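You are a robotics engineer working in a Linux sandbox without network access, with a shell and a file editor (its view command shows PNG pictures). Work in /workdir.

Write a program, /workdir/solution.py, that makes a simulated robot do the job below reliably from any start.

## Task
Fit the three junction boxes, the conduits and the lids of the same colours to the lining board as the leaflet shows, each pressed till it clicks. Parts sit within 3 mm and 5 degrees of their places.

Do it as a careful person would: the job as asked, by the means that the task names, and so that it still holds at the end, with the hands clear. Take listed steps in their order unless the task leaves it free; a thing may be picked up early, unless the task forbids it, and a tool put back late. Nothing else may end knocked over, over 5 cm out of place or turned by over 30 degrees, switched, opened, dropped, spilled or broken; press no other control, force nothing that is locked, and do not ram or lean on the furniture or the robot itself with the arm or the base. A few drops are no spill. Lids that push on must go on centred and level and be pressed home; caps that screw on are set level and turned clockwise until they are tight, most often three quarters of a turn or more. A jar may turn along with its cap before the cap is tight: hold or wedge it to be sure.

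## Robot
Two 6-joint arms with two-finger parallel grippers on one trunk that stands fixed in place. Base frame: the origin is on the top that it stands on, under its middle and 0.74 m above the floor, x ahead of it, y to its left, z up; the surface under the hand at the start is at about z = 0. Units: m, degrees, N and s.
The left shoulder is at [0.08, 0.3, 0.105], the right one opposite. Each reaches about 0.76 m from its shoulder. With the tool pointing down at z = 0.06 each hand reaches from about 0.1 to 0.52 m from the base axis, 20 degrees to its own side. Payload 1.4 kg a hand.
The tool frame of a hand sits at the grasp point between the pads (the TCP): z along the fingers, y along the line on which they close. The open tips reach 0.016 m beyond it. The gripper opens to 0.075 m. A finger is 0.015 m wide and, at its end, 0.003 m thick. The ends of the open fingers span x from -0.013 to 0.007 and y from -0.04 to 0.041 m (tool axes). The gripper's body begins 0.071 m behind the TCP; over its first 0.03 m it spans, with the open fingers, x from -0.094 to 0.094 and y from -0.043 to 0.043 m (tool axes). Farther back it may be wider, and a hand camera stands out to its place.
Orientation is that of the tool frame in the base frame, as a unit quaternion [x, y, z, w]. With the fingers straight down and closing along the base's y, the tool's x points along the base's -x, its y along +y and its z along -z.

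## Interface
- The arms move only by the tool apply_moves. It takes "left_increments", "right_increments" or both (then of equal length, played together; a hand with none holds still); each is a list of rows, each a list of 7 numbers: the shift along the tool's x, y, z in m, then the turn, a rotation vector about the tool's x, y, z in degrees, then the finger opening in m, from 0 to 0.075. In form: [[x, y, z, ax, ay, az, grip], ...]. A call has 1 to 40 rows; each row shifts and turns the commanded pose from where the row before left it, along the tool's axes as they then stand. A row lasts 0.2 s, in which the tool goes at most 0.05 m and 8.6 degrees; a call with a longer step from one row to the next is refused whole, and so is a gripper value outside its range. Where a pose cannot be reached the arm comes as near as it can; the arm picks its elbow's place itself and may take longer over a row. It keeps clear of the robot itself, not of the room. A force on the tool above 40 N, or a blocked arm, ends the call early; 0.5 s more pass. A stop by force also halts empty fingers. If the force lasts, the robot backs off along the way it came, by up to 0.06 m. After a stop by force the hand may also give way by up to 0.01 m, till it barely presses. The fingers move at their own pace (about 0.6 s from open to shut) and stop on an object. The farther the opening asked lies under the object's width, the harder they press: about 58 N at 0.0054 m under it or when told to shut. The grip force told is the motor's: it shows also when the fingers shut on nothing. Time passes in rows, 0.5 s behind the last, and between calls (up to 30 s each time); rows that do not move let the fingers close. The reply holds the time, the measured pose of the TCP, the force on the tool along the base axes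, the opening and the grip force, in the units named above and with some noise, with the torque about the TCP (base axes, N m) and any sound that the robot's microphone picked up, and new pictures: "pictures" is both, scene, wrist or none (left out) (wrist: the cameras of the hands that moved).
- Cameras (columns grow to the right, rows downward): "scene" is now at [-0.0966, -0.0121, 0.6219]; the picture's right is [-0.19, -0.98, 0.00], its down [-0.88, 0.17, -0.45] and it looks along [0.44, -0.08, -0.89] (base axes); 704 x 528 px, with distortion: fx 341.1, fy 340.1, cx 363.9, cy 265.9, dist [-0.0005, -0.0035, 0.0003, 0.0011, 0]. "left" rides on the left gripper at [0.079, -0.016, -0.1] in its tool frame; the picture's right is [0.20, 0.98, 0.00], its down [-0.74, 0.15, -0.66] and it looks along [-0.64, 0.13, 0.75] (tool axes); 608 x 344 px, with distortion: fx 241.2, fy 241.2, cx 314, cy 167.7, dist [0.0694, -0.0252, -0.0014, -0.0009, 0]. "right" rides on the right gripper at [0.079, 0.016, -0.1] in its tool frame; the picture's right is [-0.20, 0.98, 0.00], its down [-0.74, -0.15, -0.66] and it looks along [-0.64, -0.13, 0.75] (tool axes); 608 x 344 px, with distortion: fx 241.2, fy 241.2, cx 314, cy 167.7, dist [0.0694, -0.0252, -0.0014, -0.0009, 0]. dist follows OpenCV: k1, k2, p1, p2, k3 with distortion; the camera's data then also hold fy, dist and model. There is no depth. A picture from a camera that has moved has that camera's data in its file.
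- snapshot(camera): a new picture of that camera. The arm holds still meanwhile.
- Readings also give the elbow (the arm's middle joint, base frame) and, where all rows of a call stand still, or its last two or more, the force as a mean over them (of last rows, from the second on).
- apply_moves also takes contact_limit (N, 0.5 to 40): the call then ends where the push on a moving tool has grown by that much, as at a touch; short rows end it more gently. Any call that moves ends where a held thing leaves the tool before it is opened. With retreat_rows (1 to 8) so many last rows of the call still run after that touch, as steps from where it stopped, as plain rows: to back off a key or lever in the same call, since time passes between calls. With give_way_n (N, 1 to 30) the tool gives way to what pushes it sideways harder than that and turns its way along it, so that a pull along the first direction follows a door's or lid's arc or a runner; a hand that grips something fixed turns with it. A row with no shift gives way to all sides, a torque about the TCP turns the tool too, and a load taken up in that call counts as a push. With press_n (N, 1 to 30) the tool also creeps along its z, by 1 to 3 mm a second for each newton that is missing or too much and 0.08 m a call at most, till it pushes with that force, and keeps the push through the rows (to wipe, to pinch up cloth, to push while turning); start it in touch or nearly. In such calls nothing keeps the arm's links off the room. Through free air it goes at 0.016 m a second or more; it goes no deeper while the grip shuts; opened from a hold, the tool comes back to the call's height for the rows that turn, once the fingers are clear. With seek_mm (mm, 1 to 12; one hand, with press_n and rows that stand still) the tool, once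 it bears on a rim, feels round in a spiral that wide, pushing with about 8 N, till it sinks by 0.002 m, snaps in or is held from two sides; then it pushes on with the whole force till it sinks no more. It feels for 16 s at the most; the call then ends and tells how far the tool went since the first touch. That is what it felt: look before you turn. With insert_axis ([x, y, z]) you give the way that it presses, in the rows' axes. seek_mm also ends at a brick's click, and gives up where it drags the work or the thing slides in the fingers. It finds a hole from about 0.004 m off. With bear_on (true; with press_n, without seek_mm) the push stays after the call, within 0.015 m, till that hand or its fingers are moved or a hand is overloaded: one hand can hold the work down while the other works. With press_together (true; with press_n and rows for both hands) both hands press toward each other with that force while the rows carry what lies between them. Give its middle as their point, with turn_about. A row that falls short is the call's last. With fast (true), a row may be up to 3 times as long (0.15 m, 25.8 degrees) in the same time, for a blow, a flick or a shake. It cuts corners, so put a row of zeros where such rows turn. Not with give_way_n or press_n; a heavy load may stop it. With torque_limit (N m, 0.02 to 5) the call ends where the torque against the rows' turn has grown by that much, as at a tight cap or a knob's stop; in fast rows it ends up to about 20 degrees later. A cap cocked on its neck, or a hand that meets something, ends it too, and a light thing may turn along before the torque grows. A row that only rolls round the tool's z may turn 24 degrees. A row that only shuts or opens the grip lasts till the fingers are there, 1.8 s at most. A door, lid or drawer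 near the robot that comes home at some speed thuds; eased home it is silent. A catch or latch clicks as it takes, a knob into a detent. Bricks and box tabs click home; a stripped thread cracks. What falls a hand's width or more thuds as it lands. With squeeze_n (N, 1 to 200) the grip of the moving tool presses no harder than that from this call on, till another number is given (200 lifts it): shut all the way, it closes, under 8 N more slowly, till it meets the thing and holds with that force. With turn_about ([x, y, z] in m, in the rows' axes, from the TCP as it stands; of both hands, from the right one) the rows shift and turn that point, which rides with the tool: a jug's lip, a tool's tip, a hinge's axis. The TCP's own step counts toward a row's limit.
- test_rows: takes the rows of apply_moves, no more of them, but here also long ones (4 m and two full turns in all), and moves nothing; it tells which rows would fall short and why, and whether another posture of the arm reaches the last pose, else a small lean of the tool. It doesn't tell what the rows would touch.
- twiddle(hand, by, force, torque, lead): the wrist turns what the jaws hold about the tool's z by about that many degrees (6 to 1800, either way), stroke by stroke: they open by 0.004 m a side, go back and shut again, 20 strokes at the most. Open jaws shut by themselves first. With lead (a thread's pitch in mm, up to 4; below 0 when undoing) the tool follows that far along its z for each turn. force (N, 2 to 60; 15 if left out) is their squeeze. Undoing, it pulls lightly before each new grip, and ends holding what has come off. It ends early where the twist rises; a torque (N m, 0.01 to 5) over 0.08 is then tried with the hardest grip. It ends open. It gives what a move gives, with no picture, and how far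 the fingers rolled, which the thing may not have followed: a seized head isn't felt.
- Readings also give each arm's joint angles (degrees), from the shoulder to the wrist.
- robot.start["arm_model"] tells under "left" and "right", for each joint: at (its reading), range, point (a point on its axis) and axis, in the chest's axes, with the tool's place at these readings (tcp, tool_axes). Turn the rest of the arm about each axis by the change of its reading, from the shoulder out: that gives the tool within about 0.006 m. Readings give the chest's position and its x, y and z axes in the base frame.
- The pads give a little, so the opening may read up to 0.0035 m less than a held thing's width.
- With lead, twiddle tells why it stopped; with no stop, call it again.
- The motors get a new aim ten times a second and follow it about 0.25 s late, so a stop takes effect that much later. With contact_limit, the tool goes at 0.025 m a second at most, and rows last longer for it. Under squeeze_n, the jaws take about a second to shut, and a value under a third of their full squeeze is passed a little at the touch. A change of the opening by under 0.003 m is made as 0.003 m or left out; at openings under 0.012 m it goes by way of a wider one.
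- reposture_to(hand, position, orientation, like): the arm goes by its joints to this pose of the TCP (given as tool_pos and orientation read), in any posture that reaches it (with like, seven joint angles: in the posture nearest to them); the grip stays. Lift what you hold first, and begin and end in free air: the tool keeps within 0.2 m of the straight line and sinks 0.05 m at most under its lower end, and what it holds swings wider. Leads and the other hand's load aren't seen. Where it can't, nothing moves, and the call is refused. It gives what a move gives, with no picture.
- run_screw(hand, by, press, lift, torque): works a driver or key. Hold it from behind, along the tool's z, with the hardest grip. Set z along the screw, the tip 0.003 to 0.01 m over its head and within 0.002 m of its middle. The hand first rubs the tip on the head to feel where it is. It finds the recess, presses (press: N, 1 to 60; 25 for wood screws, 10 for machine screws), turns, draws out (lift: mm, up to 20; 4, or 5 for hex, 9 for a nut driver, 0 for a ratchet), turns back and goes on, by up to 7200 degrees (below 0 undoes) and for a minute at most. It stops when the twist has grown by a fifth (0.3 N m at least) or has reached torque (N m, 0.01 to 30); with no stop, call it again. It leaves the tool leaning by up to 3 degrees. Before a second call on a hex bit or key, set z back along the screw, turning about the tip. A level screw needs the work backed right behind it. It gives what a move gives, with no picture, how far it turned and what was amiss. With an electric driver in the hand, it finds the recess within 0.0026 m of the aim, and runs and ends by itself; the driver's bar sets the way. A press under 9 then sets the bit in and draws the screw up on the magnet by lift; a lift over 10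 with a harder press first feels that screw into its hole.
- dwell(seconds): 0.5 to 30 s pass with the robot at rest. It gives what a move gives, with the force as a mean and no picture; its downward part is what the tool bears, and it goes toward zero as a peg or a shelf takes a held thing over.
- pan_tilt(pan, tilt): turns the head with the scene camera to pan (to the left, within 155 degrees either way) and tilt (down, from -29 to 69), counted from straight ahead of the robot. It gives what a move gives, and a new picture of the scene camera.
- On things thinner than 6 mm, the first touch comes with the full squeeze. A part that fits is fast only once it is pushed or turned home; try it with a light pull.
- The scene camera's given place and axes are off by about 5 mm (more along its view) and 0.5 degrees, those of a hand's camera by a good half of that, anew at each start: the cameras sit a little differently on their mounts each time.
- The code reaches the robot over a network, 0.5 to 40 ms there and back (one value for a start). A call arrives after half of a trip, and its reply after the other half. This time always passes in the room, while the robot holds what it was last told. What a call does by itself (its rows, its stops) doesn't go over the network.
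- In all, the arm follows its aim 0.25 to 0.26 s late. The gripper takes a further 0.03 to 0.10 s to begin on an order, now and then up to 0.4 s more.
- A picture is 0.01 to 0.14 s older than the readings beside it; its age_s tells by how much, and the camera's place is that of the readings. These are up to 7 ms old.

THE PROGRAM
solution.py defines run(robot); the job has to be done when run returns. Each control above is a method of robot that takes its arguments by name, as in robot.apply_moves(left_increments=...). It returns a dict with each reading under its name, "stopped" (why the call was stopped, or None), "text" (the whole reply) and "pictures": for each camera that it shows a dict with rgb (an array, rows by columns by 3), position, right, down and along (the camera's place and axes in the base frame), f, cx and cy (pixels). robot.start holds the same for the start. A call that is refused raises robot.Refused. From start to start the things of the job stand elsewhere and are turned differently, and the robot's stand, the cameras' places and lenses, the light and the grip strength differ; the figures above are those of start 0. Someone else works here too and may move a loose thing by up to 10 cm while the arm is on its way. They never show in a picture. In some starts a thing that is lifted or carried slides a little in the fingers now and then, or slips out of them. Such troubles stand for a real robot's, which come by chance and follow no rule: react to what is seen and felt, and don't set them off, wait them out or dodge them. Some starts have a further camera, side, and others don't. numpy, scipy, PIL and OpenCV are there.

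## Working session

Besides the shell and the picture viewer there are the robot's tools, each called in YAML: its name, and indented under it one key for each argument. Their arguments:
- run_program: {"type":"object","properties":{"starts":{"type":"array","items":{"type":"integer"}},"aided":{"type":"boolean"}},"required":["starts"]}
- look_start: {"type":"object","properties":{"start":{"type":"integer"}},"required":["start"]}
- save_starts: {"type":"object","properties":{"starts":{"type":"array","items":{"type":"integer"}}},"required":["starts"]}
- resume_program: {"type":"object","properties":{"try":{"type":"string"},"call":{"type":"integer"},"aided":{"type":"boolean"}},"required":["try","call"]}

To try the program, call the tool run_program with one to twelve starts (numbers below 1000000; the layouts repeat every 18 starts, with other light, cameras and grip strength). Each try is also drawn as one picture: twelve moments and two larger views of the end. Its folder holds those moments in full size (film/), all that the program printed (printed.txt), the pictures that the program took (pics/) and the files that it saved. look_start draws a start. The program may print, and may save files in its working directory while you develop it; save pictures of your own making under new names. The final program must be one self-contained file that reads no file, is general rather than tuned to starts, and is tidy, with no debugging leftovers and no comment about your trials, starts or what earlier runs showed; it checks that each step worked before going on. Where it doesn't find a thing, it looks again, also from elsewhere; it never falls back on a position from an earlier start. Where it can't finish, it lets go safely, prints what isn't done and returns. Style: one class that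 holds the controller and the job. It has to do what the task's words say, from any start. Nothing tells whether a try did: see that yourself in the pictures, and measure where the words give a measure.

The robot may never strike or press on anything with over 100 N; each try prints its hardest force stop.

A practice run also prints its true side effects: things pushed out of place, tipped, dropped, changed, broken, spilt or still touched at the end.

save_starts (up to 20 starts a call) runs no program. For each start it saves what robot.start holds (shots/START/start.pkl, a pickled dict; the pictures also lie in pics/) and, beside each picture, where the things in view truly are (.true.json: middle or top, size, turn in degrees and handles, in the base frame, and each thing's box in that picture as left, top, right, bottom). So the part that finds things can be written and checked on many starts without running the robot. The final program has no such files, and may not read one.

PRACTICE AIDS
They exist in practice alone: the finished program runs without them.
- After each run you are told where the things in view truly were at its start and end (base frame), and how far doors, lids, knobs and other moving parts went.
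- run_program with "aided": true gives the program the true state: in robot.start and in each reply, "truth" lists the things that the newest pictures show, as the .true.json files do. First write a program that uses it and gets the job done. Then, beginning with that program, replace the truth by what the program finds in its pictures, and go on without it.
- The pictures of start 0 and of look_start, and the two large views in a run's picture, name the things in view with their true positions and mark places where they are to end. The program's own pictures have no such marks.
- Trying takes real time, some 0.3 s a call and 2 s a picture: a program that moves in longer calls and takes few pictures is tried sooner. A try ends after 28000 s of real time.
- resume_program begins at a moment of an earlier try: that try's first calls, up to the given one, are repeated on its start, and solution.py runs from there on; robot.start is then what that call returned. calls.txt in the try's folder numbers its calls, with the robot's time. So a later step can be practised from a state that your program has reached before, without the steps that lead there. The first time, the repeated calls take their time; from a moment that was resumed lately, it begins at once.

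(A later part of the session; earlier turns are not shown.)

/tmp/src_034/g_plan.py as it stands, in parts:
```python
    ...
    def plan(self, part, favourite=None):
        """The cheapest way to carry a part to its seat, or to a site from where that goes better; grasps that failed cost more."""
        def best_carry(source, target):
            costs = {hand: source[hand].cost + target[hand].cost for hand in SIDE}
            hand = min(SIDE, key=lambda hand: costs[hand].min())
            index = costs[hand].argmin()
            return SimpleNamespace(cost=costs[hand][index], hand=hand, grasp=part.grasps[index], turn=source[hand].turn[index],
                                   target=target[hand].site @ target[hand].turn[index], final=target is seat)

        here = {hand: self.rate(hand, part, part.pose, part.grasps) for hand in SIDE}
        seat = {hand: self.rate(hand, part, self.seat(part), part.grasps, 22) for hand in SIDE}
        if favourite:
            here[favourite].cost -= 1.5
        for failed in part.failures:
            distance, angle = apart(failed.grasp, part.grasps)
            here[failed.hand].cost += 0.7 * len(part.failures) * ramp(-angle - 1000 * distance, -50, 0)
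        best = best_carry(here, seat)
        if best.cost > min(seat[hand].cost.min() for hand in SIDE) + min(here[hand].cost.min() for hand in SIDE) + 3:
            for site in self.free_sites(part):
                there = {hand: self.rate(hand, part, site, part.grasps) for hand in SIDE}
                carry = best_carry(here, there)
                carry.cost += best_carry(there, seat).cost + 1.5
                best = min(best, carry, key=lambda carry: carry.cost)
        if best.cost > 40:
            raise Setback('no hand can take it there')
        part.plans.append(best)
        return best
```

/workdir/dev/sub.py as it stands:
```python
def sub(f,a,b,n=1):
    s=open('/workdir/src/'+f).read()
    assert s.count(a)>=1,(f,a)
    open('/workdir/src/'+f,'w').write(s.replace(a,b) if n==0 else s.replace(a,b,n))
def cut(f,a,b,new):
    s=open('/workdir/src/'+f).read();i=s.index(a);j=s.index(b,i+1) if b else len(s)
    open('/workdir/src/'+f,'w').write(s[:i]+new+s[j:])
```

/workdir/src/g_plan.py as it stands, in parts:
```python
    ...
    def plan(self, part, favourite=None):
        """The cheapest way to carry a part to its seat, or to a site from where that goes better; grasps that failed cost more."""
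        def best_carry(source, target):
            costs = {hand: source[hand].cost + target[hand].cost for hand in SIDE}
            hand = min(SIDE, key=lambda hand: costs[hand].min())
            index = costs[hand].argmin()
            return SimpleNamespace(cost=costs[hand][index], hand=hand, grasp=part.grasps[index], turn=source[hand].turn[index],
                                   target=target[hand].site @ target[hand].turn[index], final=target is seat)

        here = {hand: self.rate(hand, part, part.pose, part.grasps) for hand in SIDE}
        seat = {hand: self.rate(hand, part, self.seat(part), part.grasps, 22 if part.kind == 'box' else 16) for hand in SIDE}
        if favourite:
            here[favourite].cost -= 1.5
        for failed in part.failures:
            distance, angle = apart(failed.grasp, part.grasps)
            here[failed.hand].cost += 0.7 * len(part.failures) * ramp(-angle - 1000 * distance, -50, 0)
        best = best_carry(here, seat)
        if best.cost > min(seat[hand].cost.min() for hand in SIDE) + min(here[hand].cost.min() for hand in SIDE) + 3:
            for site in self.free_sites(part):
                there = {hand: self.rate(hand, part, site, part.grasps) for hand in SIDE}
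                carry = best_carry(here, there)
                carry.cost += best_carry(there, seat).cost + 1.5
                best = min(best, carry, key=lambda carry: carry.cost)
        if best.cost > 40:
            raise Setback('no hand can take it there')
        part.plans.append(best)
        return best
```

```bash
cd /workdir/dev; python3 - <<'E'
from sub import *
sub('g_plan.py',"part.grasps, 22 if part.kind == 'box' else 16) for hand","part.grasps, 22) for hand")
E
ls /tmp/world*.pkl | wc -l; export OMP_NUM_THREADS=1; (python3 t20.py 'range(18,27)' > /tmp/a.txt 2>&1 &  python3 t20.py 'range(27,36)' > /tmp/b.txt 2>&1; wait); cat /tmp/a.txt /tmp/b.txt | cut -c1-520 | sed 's/ box//g; s/ conduit//g'
```

```text
18
0 y-0.09 34s green r* 2.1 l9 s-0 r23 l0 s9 r17 | green r 0.4 l4 s-7 r23 l8 s-2 r7 | short l* 2.1 l4 s-8 r7 l9 s-2 r9 x2 | short r 0.1 l9 s3 r9 l8 s-2 r10 x-3
1 y-0.09 37s blue r* 2.4 l22 s-12 r23 l26 s4 r23 | blue r 0.3 l9 s2 r18 l8 s-2 r7 | short l* 1.8 l3 s8 r9 l9 s-2 r9 x2 | short r 0.1 l9 s3 r9 l8 s-2 r10 x-3
2 y-0.00 8s 
3 y-0.00 12s blue r* 1.9 l7 s5 r23 l8 s-3 r23 | blue r 0.4 l6 s7 r18 l7 s-5 r7 | green r* 1.9 l6 s6 r23 l8 s-3 r23 | green r 0.4 l6 s7 r18 l8 s-3 r7 | short l 5.3 l11 s-8 r3 l22 s-6 r5 x2
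4 y-0.20 21s orange r* 1.7 l7 s-6 r23 l9 s4 r23 | orange r 0.1 l5 s-7 r23 l7 s6 r11 | blue r* 2.5 l9 s1 r23 l5 s-7 r23 | blue r 0.9 l1 s1 r23 l0 s-0 r7 | green r* 4.4 l39 s-15 r23 l41 s8 r23 | green r 0.3 l9 s2 r23 l9 s1 r7 | long l 4.0 l22 s12 r9 l38 s11 r15 x24
5 y0.20 30s green r* 1.9 l7 s5 r23 l9 s2 r23 | green l 0.3 l17 s-4 r23 l14 s9 r8 | short l* 3.1 l7 s-5 r7 l9 s-3 r9 x-29 | short l 0.1 l9 s-3 r9 l7 s5 r10 x-3 | orange lid r* 1.7 l8 s-3 r17 l9 s2 r17 | orange lid l 0.2 l16 s7 r17 l13 s10 r16
6 y0.20 10s orange r* 2.3 l8 s-2 r23 l9 s1 r23 | orange l 0.8 l16 s4 r23 l2 s16 r11 | blue r* 2.2 l17 s0 r23 l17 s1 r23 | blue l 0.4 l16 s4 r23 l11 s12 r8
7 y0.21 10s blue r* 2.2 l13 s-10 r23 l17 s4 r23 | blue l 0.3 l9 s-2 r23 l6 s5 r7 | orange lid r* 1.8 l17 s-0 r17 l17 s-3 r17 | orange lid l 0.2 l17 s2 r17 l14 s9 r16
8 y0.10 10s orange r* 1.8 l2 s-8 r23 l9 s2 r23 | orange l 0.1 l9 s-2 r23 l4 s-8 r11 | orange lid r* 1.8 l17 s-1 r17 l17 s-4 r17 | orange lid l 0.2 l17 s0 r17 l14 s9 r18
9 y0.05 10s blue r* 3.5 l3 s24 r18 l-7 s-22 r9 | blue r 0.4 l9 s2 r9 l6 s-5 r7
10 y0.10 14s orange r* 2.4 l2 s-8 r15 l9 s2 r17 | orange l 0.8 l1 s-1 r17 l1 s-1 r11 | green r* 2.0 l1 s1 r11 l1 s1 r23 | green r 0.4 l16 s-6 r23 l12 s-11 r8 | orange lid r* 2.6 l8 s2 r17 l9 s-2 r17 | orange lid l 1.0 l17 s1 r17 l13 s10 r18
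11 y-0.10 12s orange r* 1.7 l1 s-1 r23 l1 s1 r17 | orange l 0.0 l9 s-2 r18 l8 s-5 r11 | blue r* 2.8 l18 s17 r13 l26 s4 r23 | blue r 0.6 l9 s2 r18 l8 s-2 r7 | green lid r* 2.7 l-13 s8 r10 l3 s-15 r17 | green lid r 0.2 l15 s10 r12 l17 s1 r16
12 y0.10 11s green r* 2.0 l7 s-5 r23 l6 s7 r18 | green r 0.4 l15 s-8 r23 l13 s-10 r8
13 y0.05 9s green r* 2.0 l1 s0 r10 l1 s1 r23 | green r 0.3 l17 s4 r23 l14 s-9 r8
14 y0.09 11s blue r* 2.2 l14 s10 r23 l16 s-6 r23 | blue r 0.4 l5 s8 r23 l6 s-6 r7 | orange lid r* 2.2 l25 s-2 r17 l25 s5 r17 | orange lid l 0.2 l9 s-2 r17 l8 s2 r17
15 y-0.20 10s blue r* 2.9 l15 s-9 r23 l6 s-15 r23 | blue r 1.0 l1 s1 r23 l0 s-0 r7
16 y0.05 11s orange r* 2.1 l8 s2 r23 l7 s7 r9 | orange l 0.4 l6 s-7 r18 l8 s4 r7
17 y-0.10 37s orange r* 1.9 l8 s-3 r23 l6 s7 r21 | orange l 0.1 l6 s-8 r23 l8 s-5 r11 | short l* 3.8 l14 s9 r4 l17 s-5 r9 x-25 | short r 0.1 l9 s3 r9 l8 s-2 r10 x-3
```

```bash
cd /workdir && ./mkfinal && wc solution.py && cat mkfinal && cat dev/final_tail.py && ls src dev
```

```text
 1450  9708 80186 solution.py
#!/bin/bash
cd /workdir; cat src/[a-y]_*.py dev/final_tail.py > solution.py; python3 -m py_compile solution.py


def run(robot):
    Fitter(robot).work()
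dev:
ba.py
base.py
boards.pkl
bp.pkl
bp2.pkl
e1.py
e2.py
e3.py
e4.py
e5.py
e6.py
final_tail.py
kin0.py
lib.py
log.txt
mod.py
mont.py
ov.py
r1.py
r2.py
r3.py
r9.py
reg.py
rv.py
sub.py
sumlog.sh
t1.py
t10.py
t11.py
t12.py
t13.py
t14.py
t15.py
t16.py
t17.py
t18.py
t19.py
t2.py
t20.py
t21.py
t22.py
t23.py
t24.py
t25.py
t26.py
t27.py
t28.py
t29.py
t3.py
t30.py
t31.py
t32.py
t33.py
t34.py
t35.py
t36.py
t37.py
t38.py
t39.py
t4.py
t40.py
t41.py
t42.py
t43.py
t44.py
t45.py
t46.py
t47.py
t48.py
t49.py
t5.py
t50.py
t51.py
t52.py
t53.py
t54.py
t55.py
t56.py
t57.py
t58.py
t59.py
t6.py
t60.py
t61.py
t62.py
t63.py
t64.py
t65.py
t66.py
t67.py
t68.py
t69.py
t7.py
t70.py
t71.py
t72.py
t73.py
t74.py
t75.py
t76.py
t77.py
t78.py
t8.py
t9.py
vis.py
z_dev.py

src:
a_geometry.py
b_models.py
c_vision.py
d_head.py
e_survey.py
f_motion.py
g_plan.py
h_handle.py
```

```bash
cd /workdir && sed -n 1,420p solution.py
```

```text
"""Fit the junction boxes, conduits and lids to the lining board.

Lengths are in metres and angles in degrees, except in the shape models, which are in
millimetres. Poses are 4x4 matrices; most helpers also take stacks of them.
"""
import re
from functools import lru_cache, partial
from itertools import product
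from types import SimpleNamespace

import cv2
import numpy as np
from scipy.spatial import ConvexHull
from scipy.spatial.transform import Rotation

# ---------------------------------------------------------------- poses

inv = np.linalg.inv
norm = partial(np.linalg.norm, axis=-1)


def shift(x=0.0, y=0.0, z=0.0):
    offset = np.stack(np.broadcast_arrays(x, y, z), -1)
    pose = np.zeros(offset.shape[:-1] + (4, 4)) + np.eye(4)
    pose[..., :3, 3] = offset
    return pose


def turn(axis, degrees):
    angle, i, j = np.radians(degrees), (axis + 1) % 3, (axis + 2) % 3
    pose = np.zeros(np.shape(angle) + (4, 4)) + np.eye(4)
    pose[..., i, i] = pose[..., j, j] = np.cos(angle)
    pose[..., j, i], pose[..., i, j] = np.sin(angle), -np.sin(angle)
    return pose


rx, ry, rz = (partial(turn, axis) for axis in range(3))


def twist(step):
    """The pose of a shift followed by a rotation vector (radians)."""
    step = np.asarray(step, float)
    pose = shift(step[..., 0], step[..., 1], step[..., 2])
    pose[..., :3, :3] = Rotation.from_rotvec(step[..., 3:]).as_matrix()
    return pose


def between(a, b):
    """The twist, in the axes of a, that leads from pose a to pose b."""
    step = inv(a) @ b
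    return np.concatenate([step[..., :3, 3], Rotation.from_matrix(step[..., :3, :3]).as_rotvec()], -1)


def apart(a, b):
    """Distance and angle between two poses."""
    step = between(a, b)
    return norm(step[..., :3]), np.degrees(norm(step[..., 3:]))


def move(pose, points):
    return points @ pose[..., :3, :3].swapaxes(-1, -2) + pose[..., None, :3, 3]


def spread(millimetres, degrees):
    """Covariance of a twist with these standard deviations."""
    return np.diag(np.r_[np.ones(3) * millimetres / 1000, np.radians(np.ones(3) * degrees)] ** 2)


def carried(doubt, frame):
    """A twist covariance given in `frame` (a pose in some body), as it shows at the body's origin."""
    slopes = between(np.eye(4), frame @ twist(1e-5 * np.eye(6)) @ inv(frame)).T / 1e-5
    return slopes @ doubt @ slopes.T


def ramp(value, low, high):
    return np.clip((value - low) / (high - low), 0, 1)


# ---------------------------------------------------------------- arms
# Joints: azimuth, shoulder, elbow, wrist pitch, wrist side tilt, roll.

SIDE = {'left': 1.0, 'right': -1.0}
DOWN = np.diag([-1.0, 1.0, -1.0, 1.0])
UPPER_ARM, FOREARM, WRIST, HAND = 0.264, (0.245, 0.0, 0.06), 0.074, (-0.044, 0.0, -0.1663)
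LOWEST = np.array([-140.0, -80, 28, -82, -80, -112])
HIGHEST = np.array([140.0, 110, 168, 83, 80, 112])
STRETCHED = 23  # the elbow's angle below which the arm is too nearly straight to be steered


def links(hand, joints):
    """Frames of the shoulder, elbow, both wrist joints and the tool."""
    q = np.moveaxis(np.asarray(joints, float), -1, 0)
    shoulder = shift(0.06, 0.3 * SIDE[hand], 0.105) @ rz(q[0]) @ shift(0.02) @ ry(q[1])
    elbow = shoulder @ shift(z=UPPER_ARM) @ ry(q[2] - 90)
    pitch = elbow @ shift(*FOREARM) @ ry(q[3] - 90)
    side = pitch @ shift(z=-WRIST) @ rx(q[4])
    return shoulder, elbow, pitch, side, side @ rz(q[5]) @ shift(*HAND) @ DOWN


def forward(hand, joints):
    return links(hand, joints)[-1]


def inverse(hand, tool):
    """Elbow-up joint angles of a tool pose; NaN where it is out of reach."""
    x, y, z = np.moveaxis((tool @ shift(*HAND))[..., :3, 3] - (0.06, 0.3 * SIDE[hand], 0.105), -1, 0)
    azimuth = np.degrees(np.arctan2(y, x))
    along = (rz(-azimuth) @ tool)[..., :3, 2]
    side, lean = np.degrees(np.arcsin(np.clip(along[..., 1], -1, 1))), np.arctan2(along[..., 0], -along[..., 2])
    out, up = np.hypot(x, y) - WRIST * np.sin(lean) - 0.02, z + WRIST * np.cos(lean)
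    span = np.hypot(out, up)
    cosine = (UPPER_ARM ** 2 + span ** 2 - norm(FOREARM) ** 2) / (2 * UPPER_ARM * span)
    shoulder = np.arctan2(out, up) - np.arccos(np.where(abs(cosine) < 1, cosine, np.nan))
    forearm = np.arctan2(out - UPPER_ARM * np.sin(shoulder), up - UPPER_ARM * np.cos(shoulder))
    forearm = np.degrees(forearm + np.arctan2(FOREARM[2], FOREARM[0]))
    shoulder, lean = np.degrees(shoulder), np.degrees(lean)
    rest = rx(-side) @ ry(lean) @ rz(-azimuth) @ tool @ DOWN
    roll = np.degrees(np.arctan2(rest[..., 1, 0], rest[..., 0, 0]))
    return np.stack([azimuth, shoulder, forearm - shoulder, 180 - lean - forearm, side, roll], -1)


def arm_spheres(hand, joints):
    """Centres of spheres that cover the forearm and the wrist."""
    _, elbow, pitch, side, _ = (frame[..., :3, 3] for frame in links(hand, joints))
    return np.stack([side, *np.linspace(pitch, elbow, 6)], -2)


def off_upper_arm(hand, joints, points):
    """Distances of points from the upper arm's middle line."""
    local = move(inv(links(hand, joints)[0]), points)
    local[..., 2] -= np.clip(local[..., 2], 0, UPPER_ARM)
    return norm(local)


def sag(joints):
    """How far the hand's weight bends the wrist's joints beyond their readings."""
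    _, shoulder, elbow, pitch, side, roll = np.radians(np.moveaxis(joints, -1, 0))
    bend = np.zeros(np.shape(joints))
    bend[..., 3] = 1.2 * np.sin(shoulder + elbow + pitch) + 0.15 * np.cos(roll)
    bend[..., 4] = -0.8 * np.sin(side) - 0.25 * np.sin(roll)
    return bend


def raised(hand, joints, height, radius=1.0):
    """A posture with the tool about this much higher and drawn in to this radius, as nearly in the same attitude as can be."""
    tool = forward(hand, joints)
    out = tool[:2, 3] - (0.06, 0.3 * SIDE[hand])
    level = inverse(hand, shift(*out * min(0, radius / norm(out) - 1), height) @ tool)
    if level[2] > LOWEST[2]:
        return np.clip(level, np.minimum(joints, LOWEST), np.maximum(joints, HIGHEST))
    return joints - (0, 110 * height, 0, 0, 0, 0)


def slack(joints):
    """Degrees left to the nearest joint limit."""
    return np.nan_to_num(np.minimum(joints - LOWEST, HIGHEST - joints), nan=-99).min(-1)


# ---------------------------------------------------------------- shapes
# A model is a union of convex solids, each given by its corners and its material.

ORANGE, BLUE, GREEN, WOOD, DARK, PALE, METAL, BACKGROUND = range(8)
COLOURS = {ORANGE: 'orange', BLUE: 'blue', GREEN: 'green'}
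TABLE = ((-0.05, 0.74), (-0.9, 0.92))
BOARD_TOP = 0.040
HOLES = {ORANGE: (-70, 130), BLUE: (-70, -130), GREEN: (70, -130)}
NOTCHES = {ORANGE: (270,), BLUE: (0, 90), GREEN: (90, 180)}
CLIPS = ((-70, 75, 0), (-70, -75, 0), (70, -75, 0), (70, 173.5, 0), (-33, -130, 90), (33, -130, 90))
# Length, middle and heading of each conduit on the board.
CONDUITS = {'short': (104, 0, -130, 0), 'medium': (224, -70, 0, 90), 'long': (292, 70, 34, 90)}
# Sections of a finger: z, front x, back x, thickness.
FINGER = np.array([(15, 6, -4.6, 2.7), (3, 6.4, -15, 3.8), (-22, 8.8, -32, 8), (-44, 9.2, -53, 17), (-60, 8.3, -86, 28)])


def block(x0, x1, y0, y1, z0, z1):
    return np.array([(x, y, z) for x in (x0, x1) for y in (y0, y1) for z in (z0, z1)], float)


def square(half, z0, z1):
    return block(-half, half, -half, half, z0, z1)


def cylinder(radius, z0, z1):
    angles = np.arange(24) * np.pi / 12
    return np.array([(radius * np.cos(a), radius * np.sin(a), z) for a in angles for z in (z0, z1)])


def build(solids, spacing=2.5):
    """Face planes for ray casting, points along the edges, and bounding boxes."""
    planes, counts, edges = [], [], []
    for corners, _ in solids:
        hull = ConvexHull(corners)
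        faces = hull.equations
        distinct = faces[np.unique(faces.round(4) + 0.0, axis=0, return_index=True)[1]]
        planes.append(distinct * (1, 1, 1, 0.001))
        counts.append(len(distinct))
        for i, triangle in enumerate(hull.simplices):
            for corner, j in enumerate(hull.neighbors[i]):
                if j > i and faces[i, :3] @ faces[j, :3] < 0.9999:
                    a, b = corners[np.delete(triangle, corner)]
                    count = max(1, round(norm(b - a) / spacing))
                    edges += [((a + (b - a) * (k + 0.5) / count) / 1000, (b - a) / norm(b - a), faces[i, :3], faces[j, :3])
                              for k in range(count)]
    points, tangents, left, right = np.array(edges).swapaxes(0, 1)
    return SimpleNamespace(
        planes=np.vstack(planes), first=np.cumsum(counts) - counts, owner=np.repeat(np.arange(len(solids)), counts),
        materials=np.array([material for _, material in solids]), points=points, tangents=tangents, left=left, right=right,
        corners=np.vstack([corners for corners, _ in solids]) / 1000,
        bounds=np.array([(corners.min(0), corners.max(0)) for corners, _ in solids]) / 1000)


def board_model():
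    """Origin: middle of the top face."""
    half, solids = 24.2, []
    for x, holes in ((-70, (-130, 130)), (70, (-130,))):
        cuts = [-200] + [y + side * half for y in holes for side in (-1, 1)] + [200]
        solids += [(block(x - half, x + half, y0, y1, -15, 0), WOOD) for y0, y1 in zip(cuts[::2], cuts[1::2])]
    solids += [(block(x0, x1, -200, 200, -15, 0), WOOD) for x0, x1 in ((-115, -70 - half), (half - 70, 70 - half), (70 + half, 115))]
    solids += [(block(-115, 115, y - 20, y + 20, -40, -15), WOOD) for y in (-180, 0, 180)]
    for colour, (x, y) in HOLES.items():
        solids.append((block(x - 20, x + 20, np.sign(y) * 167, np.sign(y) * 179, 0, 0.3), colour))
    cheek = np.array([(x, y, z) for x, z in ((10.5, 0), (14.5, 0), (14.5, 34), (12.6, 34), (10.5, 29)) for y in (-7, 7)])
    for x, y, heading in CLIPS:
        place = shift(x, y) @ rz(heading)
        solids += [(move(place, corners), METAL) for corners in (block(-10.5, 10.5, -7, 7, 0, 12.5), cheek, cheek * (-1, 1, 1))]
    solids.append((block(55.5, 84.5, 180.5, 185.6, 0, 34), METAL))
    solids += [(block(x - 12, x + 12, 200 * side, 222 * side, -40, -37), METAL) for x in (-70, 70) for side in (-1, 1)]
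    return build(solids)


def rack_model():
    solids = [block(-40, 40, -88, 88, 0, 3)]
    for x in (-34, 34):
        solids.append(block(x - 6, x + 6, -88, 88, 0, 12))
        solids += [block(x - 6, x + 6, y - 2.5, y + 2.5, 12, 23) for slot in (-56, 4, 66) for y in (slot - 13, slot + 13)]
    return build([(corners, WOOD) for corners in solids])


def leaflet_model():
    """The sheet leans back; it is cut into strips so that its bounding boxes hug it."""
    steps = np.linspace(0, 1, 13)
    strips = [np.array([(x, y, 265 * t) for t in pair for x in (142 * t - 92, 96) for y in (-211, 211)]) for pair in zip(steps, steps[1:])]
    return build([(corners, PALE) for corners in strips], 8)


def box_model(colour):
    """Origin: where the body rests on the board. Each notch has a stop for its conduit behind it."""
    solids = [np.vstack([square(23.4, -9.5, 0), square(21, -12, 0)]), square(28, 0, 3)]
    cheek = np.array([(x, y, z) for x in (24.6, 28) for y, z in ((11, 0), (28, 0), (28, 41), (12.8, 41), (11, 37.6))])
    stop = np.vstack([block(14.4, 17.4, -4, 4, 0, 27), block(14.4, 15.4, -4, 4, 0, 31)])
    notched = [cheek, cheek * (1, -1, 1), block(24.6, 28, -11, 11, 0, 11.5), stop]
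    for heading in (0, 90, 180, 270):
        wall = notched if heading in NOTCHES[colour] else [block(24.6, 28, -28, 28, 0, 41)]
        solids += [move(rz(heading), corners) for corners in wall]
    return build([(corners, colour) for corners in solids])


def lid_model(colour):
    """Origin: where the plate rests on the box."""
    return build([(corners, colour) for corners in (square(23.8, -5, 0), square(28, 0, 3), cylinder(7.8, 3, 23))])


def conduit_model(length):
    """Origin: the middle, with x along the axis."""
    return build([(move(ry(90), cylinder(10, -length / 2, length / 2)), PALE)])


def stand_model():
    """The arms' feet and shoulders and the camera mast, in the base frame."""
    solids = [np.vstack([square(25, 0, 1), square(25, 449, 450) - (175, 0, 0)]), square(45, 0, 35)]
    for y in (-300, 300):
        solids += [block(15, 105, y - 45, y + 45, 0, 170), block(22, 98, y - 102, y + 102, 0, 8)]
    return build([(corners, DARK) for corners in solids], 50)


def finger_sections(gap):
    return np.array([[(front, 0, z), (front, thick, z), (0.7 * back + 0.3 * front, 0.8 * thick, z), (back, 0, z)]
                     for z, front, back, thick in FINGER]) + (0, gap / 2, 0)


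@lru_cache(maxsize=None)
def finger_model(gap):
    rings = finger_sections(gap)
    return build([(np.vstack(pair) * (1, side, 1), DARK) for pair in zip(rings, rings[1:]) for side in (-1, 1)])


PALM = build([(block(-96, 7, -70, 70, -130, -60), DARK)], 50)
LINKS = [build([(corners, DARK)], 50) for corners in (
    square(42, -40, 300), block(-40, 270, -38, 38, -35, 95), square(42, -110, 35), square(42, -110, 0), block(-96, 100, -70, 70, -130, 15))]


def hand_spheres(hand, gap):
    """Centres and radii of spheres that cover a hand, in the tool's frame; each finger counts as a whole wedge."""
    tip, root = block(-4.6, 6, 0, 2.7, 15, 15)[::2], block(-92, 9, 0, 28, -58, -58)[::2]
    sections = np.linspace(tip, root, 13) + (0, 500 * gap, 0)
    finger = np.linspace(sections[:, :2], sections[:, 2:], 4).reshape(-1, 3)
    spheres = [(*point, 0) for point in np.vstack([finger, finger * (1, -1, 1)])]
    spheres += [(x, y, -84, 22) for x in (-76, -44, -12) for y in (-24, 0, 24)] + [(-44, 0, z, 33) for z in (-115, -145, -175)]
    spheres += [(79, -16 * SIDE[hand], -106, 20), (48, -10 * SIDE[hand], -108, 16), (18, 0, -108, 16)]
    return np.array(spheres) / 1000


def fold_room(hand, joints):
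    """How far the hand stays from the zone round its upper arm that the robot refuses to enter."""
    spheres = hand_spheres(hand, 0)
    spheres = spheres[spheres[:, 3] > 0]
    return (off_upper_arm(hand, joints, move(forward(hand, joints), spheres[:, :3])) - spheres[:, 3]).min(-1) - 0.07


def clearance(things, points, radii, most=0.03, table=True):
    """The least distance from each set of spheres to the table and to the things' bounding boxes."""
    radii = np.broadcast_to(radii, points.shape[:-1]).ravel()
    gaps = np.minimum(points[..., 2].ravel() - radii, most) if table else np.full(len(radii), most)
    for thing in things:
        local, (low, high) = move(inv(thing.pose), points.reshape(-1, 3)), thing.model.bounds.swapaxes(0, 1)
        near = np.flatnonzero(np.maximum(low.min(0) - local, local - high.max(0)).max(1) < gaps + radii)
        for a, b in zip(low, high):
            out = np.maximum(a - local[near], local[near] - b)
            gaps[near] = np.minimum(gaps[near], norm(np.maximum(out, 0)) + np.minimum(out.max(1), 0) - radii[near])
    return gaps.reshape(points.shape[:-1]).min(-1)


def grasp_poses(floor, headings, stances):
    """Tool poses in a part's frame with the lowest fingertip corner at `floor`; a stance is a tilt and the pads' offset."""
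    poses = []
    for heading, (tilt, offset) in product(headings, stances):
        turned = ry(-tilt) @ DOWN
        lowest = move(turned, finger_sections(0)[:, ::3].reshape(-1, 3))[:, 2].min()
        x = move(turned, np.array([-1.5, 0, 10]))[0, 0]
        poses.append(rz(heading) @ shift((offset - x) / 1000, 0, (floor - lowest) / 1000) @ turned)
    return np.array(poses)


def make_parts():
    """The parts in the leaflet's order.

    rest: height of the origin over the table; hover: lift that clears the fingers of it; gate: offset from its seat at which it is
    lined up, clear of all clips; catch: height at which it may get caught; sway: how far to feel about there; alike: turns that
    leave it the same; guesses: poses that it is easily mistaken for; spin: how far it may turn between the pads.
    """
    tilts, quarters, parts = np.arange(-24, 49, 8), rz([0, 90, 180, 270]), []
    beside_notch = list(zip(tilts, np.interp(tilts, (-24, 8, 16, 48), (0, 5.5, -6, -2))))
    for colour, (x, y) in HOLES.items():
        parts.append(dict(name=COLOURS[colour] + ' box', kind='box', material=colour, model=box_model(colour), width=0.056, length=0,
                          seat=shift(x / 1000, y / 1000), rest=0.012, hover=0.052, gate=(0.002 * np.sign(x), 0, 0.042), catch=0.012,
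                          sway=(0.007, 0.007), alike=quarters[:1], guesses=quarters, spin=0,
                          grasps=grasp_poses(5, (0, 90, 180, 270), beside_notch)))
    for name, (length, x, y, heading) in CONDUITS.items():
        parts.append(dict(name=name + ' conduit', kind='conduit', material=PALE, model=conduit_model(length), width=0.020,
                          length=length / 1000, seat=shift(x / 1000, y / 1000, 0.0235) @ rz(heading), rest=0.010, hover=0.040,
                          gate=(0, 0, 0.036), catch=0.0175, sway=(0.007 + length / 60000, 0.003),
                          alike=(rz([[0], [180]]) @ rx(np.arange(-30, 31, 10))).reshape(-1, 4, 4), guesses=quarters[:1], spin=0,
                          grasps=grasp_poses(-7, [0], product(tilts[1:-1], np.arange(-7, 8) * length / 20))))
    for colour, (x, y) in HOLES.items():
        parts.append(dict(name=COLOURS[colour] + ' lid', kind='lid', material=colour, model=lid_model(colour), width=0.0156, length=0,
                          seat=shift(x / 1000, y / 1000, 0.041), rest=0.005, hover=0.040, gate=(0, 0, 0.014), catch=0.005,
                          sway=(0.005, 0.005), alike=quarters, guesses=quarters[:1], spin=3,
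                          grasps=grasp_poses(6, range(0, 90, 15), product(tilts, [0]))))
    return [SimpleNamespace(pose=None, doubt=None, holder=None, grasp=None, taken=None, fitted=False, plans=[], failures=[], **part)
            for part in parts]


# ---------------------------------------------------------------- pictures
# A scene is a list of (model, pose in the camera's frame); the thing sought comes first.


def prepare(shot, camera):
    """A picture with its lens data and, for each material, how much each pixel looks like it."""
    rgb = shot['rgb'].astype(np.float32)
    level = np.log(cv2.GaussianBlur(rgb, (0, 0), 0.8) + 6)
    level[..., 0] += 0.08 * ramp(rgb[..., 0], 244, 254) * (rgb[..., 1] < 200)
    red, blue, light = level[..., 0] - level[..., 1], level[..., 2] - level[..., 1], level.mean(2)
    exposed = (light > 3.5) & (light < 5.5)
    for radius in (0.25, 0.15, 0.08, 0.06):
        grey = exposed & (np.hypot(red, blue) < radius)
        if grey.any():
            red, blue = red - np.median(red[grey]), blue - np.median(blue[grey])
    looks = np.zeros((8,) + light.shape, np.float32)
    looks[ORANGE] = np.maximum(ramp(red, 0.32, 0.45), ramp(red + 0.6 * blue, 0.09, 0.17) * ramp(red, 0.12, 0.22))
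    looks[ORANGE] *= ramp(-blue - 0.25 * red, 0, 0.06)
    looks[BLUE] = ramp(blue - red, 0.2, 0.45) * ramp(blue, 0.08, 0.2)
    looks[GREEN] = ramp(-red, 0.12, 0.35) * ramp(-blue, 0.05, 0.2)
    looks[WOOD] = ramp(red - blue, 0.08, 0.25) * ramp(red, -0.1, 0) * ramp(-blue - 0.25 * red, -0.06, 0) * (1 - looks[ORANGE])
    looks[DARK] = 1.6 * ramp(-light, -5.1, -3.5)
    axes, _, back = np.linalg.svd(np.array([shot['right'], shot['down'], shot['along']]).T)
    given = shift(*shot['position'])
    given[:3, :3] = axes @ back
    lens = np.array([[shot['f'], 0, shot['cx']], [0, shot.get('fy', shot['f']), shot['cy']], [0, 0, 1.0]])
    return SimpleNamespace(camera=camera, given=given, lens=lens, distortion=np.array(shot.get('dist', [0.0] * 5), float),
                           size=np.array(light.shape[::-1]), looks=looks, light=light,
                           sharp=np.log(cv2.GaussianBlur(rgb, (0, 0), 0.6) + 20))


def project(picture, points):
    k1, k2, p1, p2, k3 = picture.distortion.tolist()
    depth = np.maximum(points[..., 2], 1e-3)
    x, y = points[..., 0] / depth, points[..., 1] / depth
    r = np.minimum(x * x + y * y, 3.0)
    gain = 1 + r * (k1 + r * (k2 + r * k3))
    x, y = x * gain + 2 * p1 * x * y + p2 * (r + 2 * x * x), y * gain + p1 * (r + 2 * y * y) + 2 * p2 * x * y
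    return np.stack([x, y], -1) * picture.lens.diagonal()[:2] + picture.lens[:2, 2]


def rays(picture, pixels):
    pixels = np.asarray(pixels, float).reshape(-1, 1, 2)
    flat = cv2.undistortPoints(pixels, picture.lens, picture.distortion).reshape(-1, 2)
    return np.c_[flat, np.ones(len(flat))]


def inside(picture, pixels, border=0):
    return ((pixels > border) & (pixels < picture.size - 1 - border)).all(-1)


def sample(image, pixels):
    return cv2.remap(image, pixels.astype(np.float32), None, cv2.INTER_LINEAR, borderMode=cv2.BORDER_REPLICATE)


def disc(width):
    return cv2.getStructuringElement(cv2.MORPH_ELLIPSE, (width, width))
```

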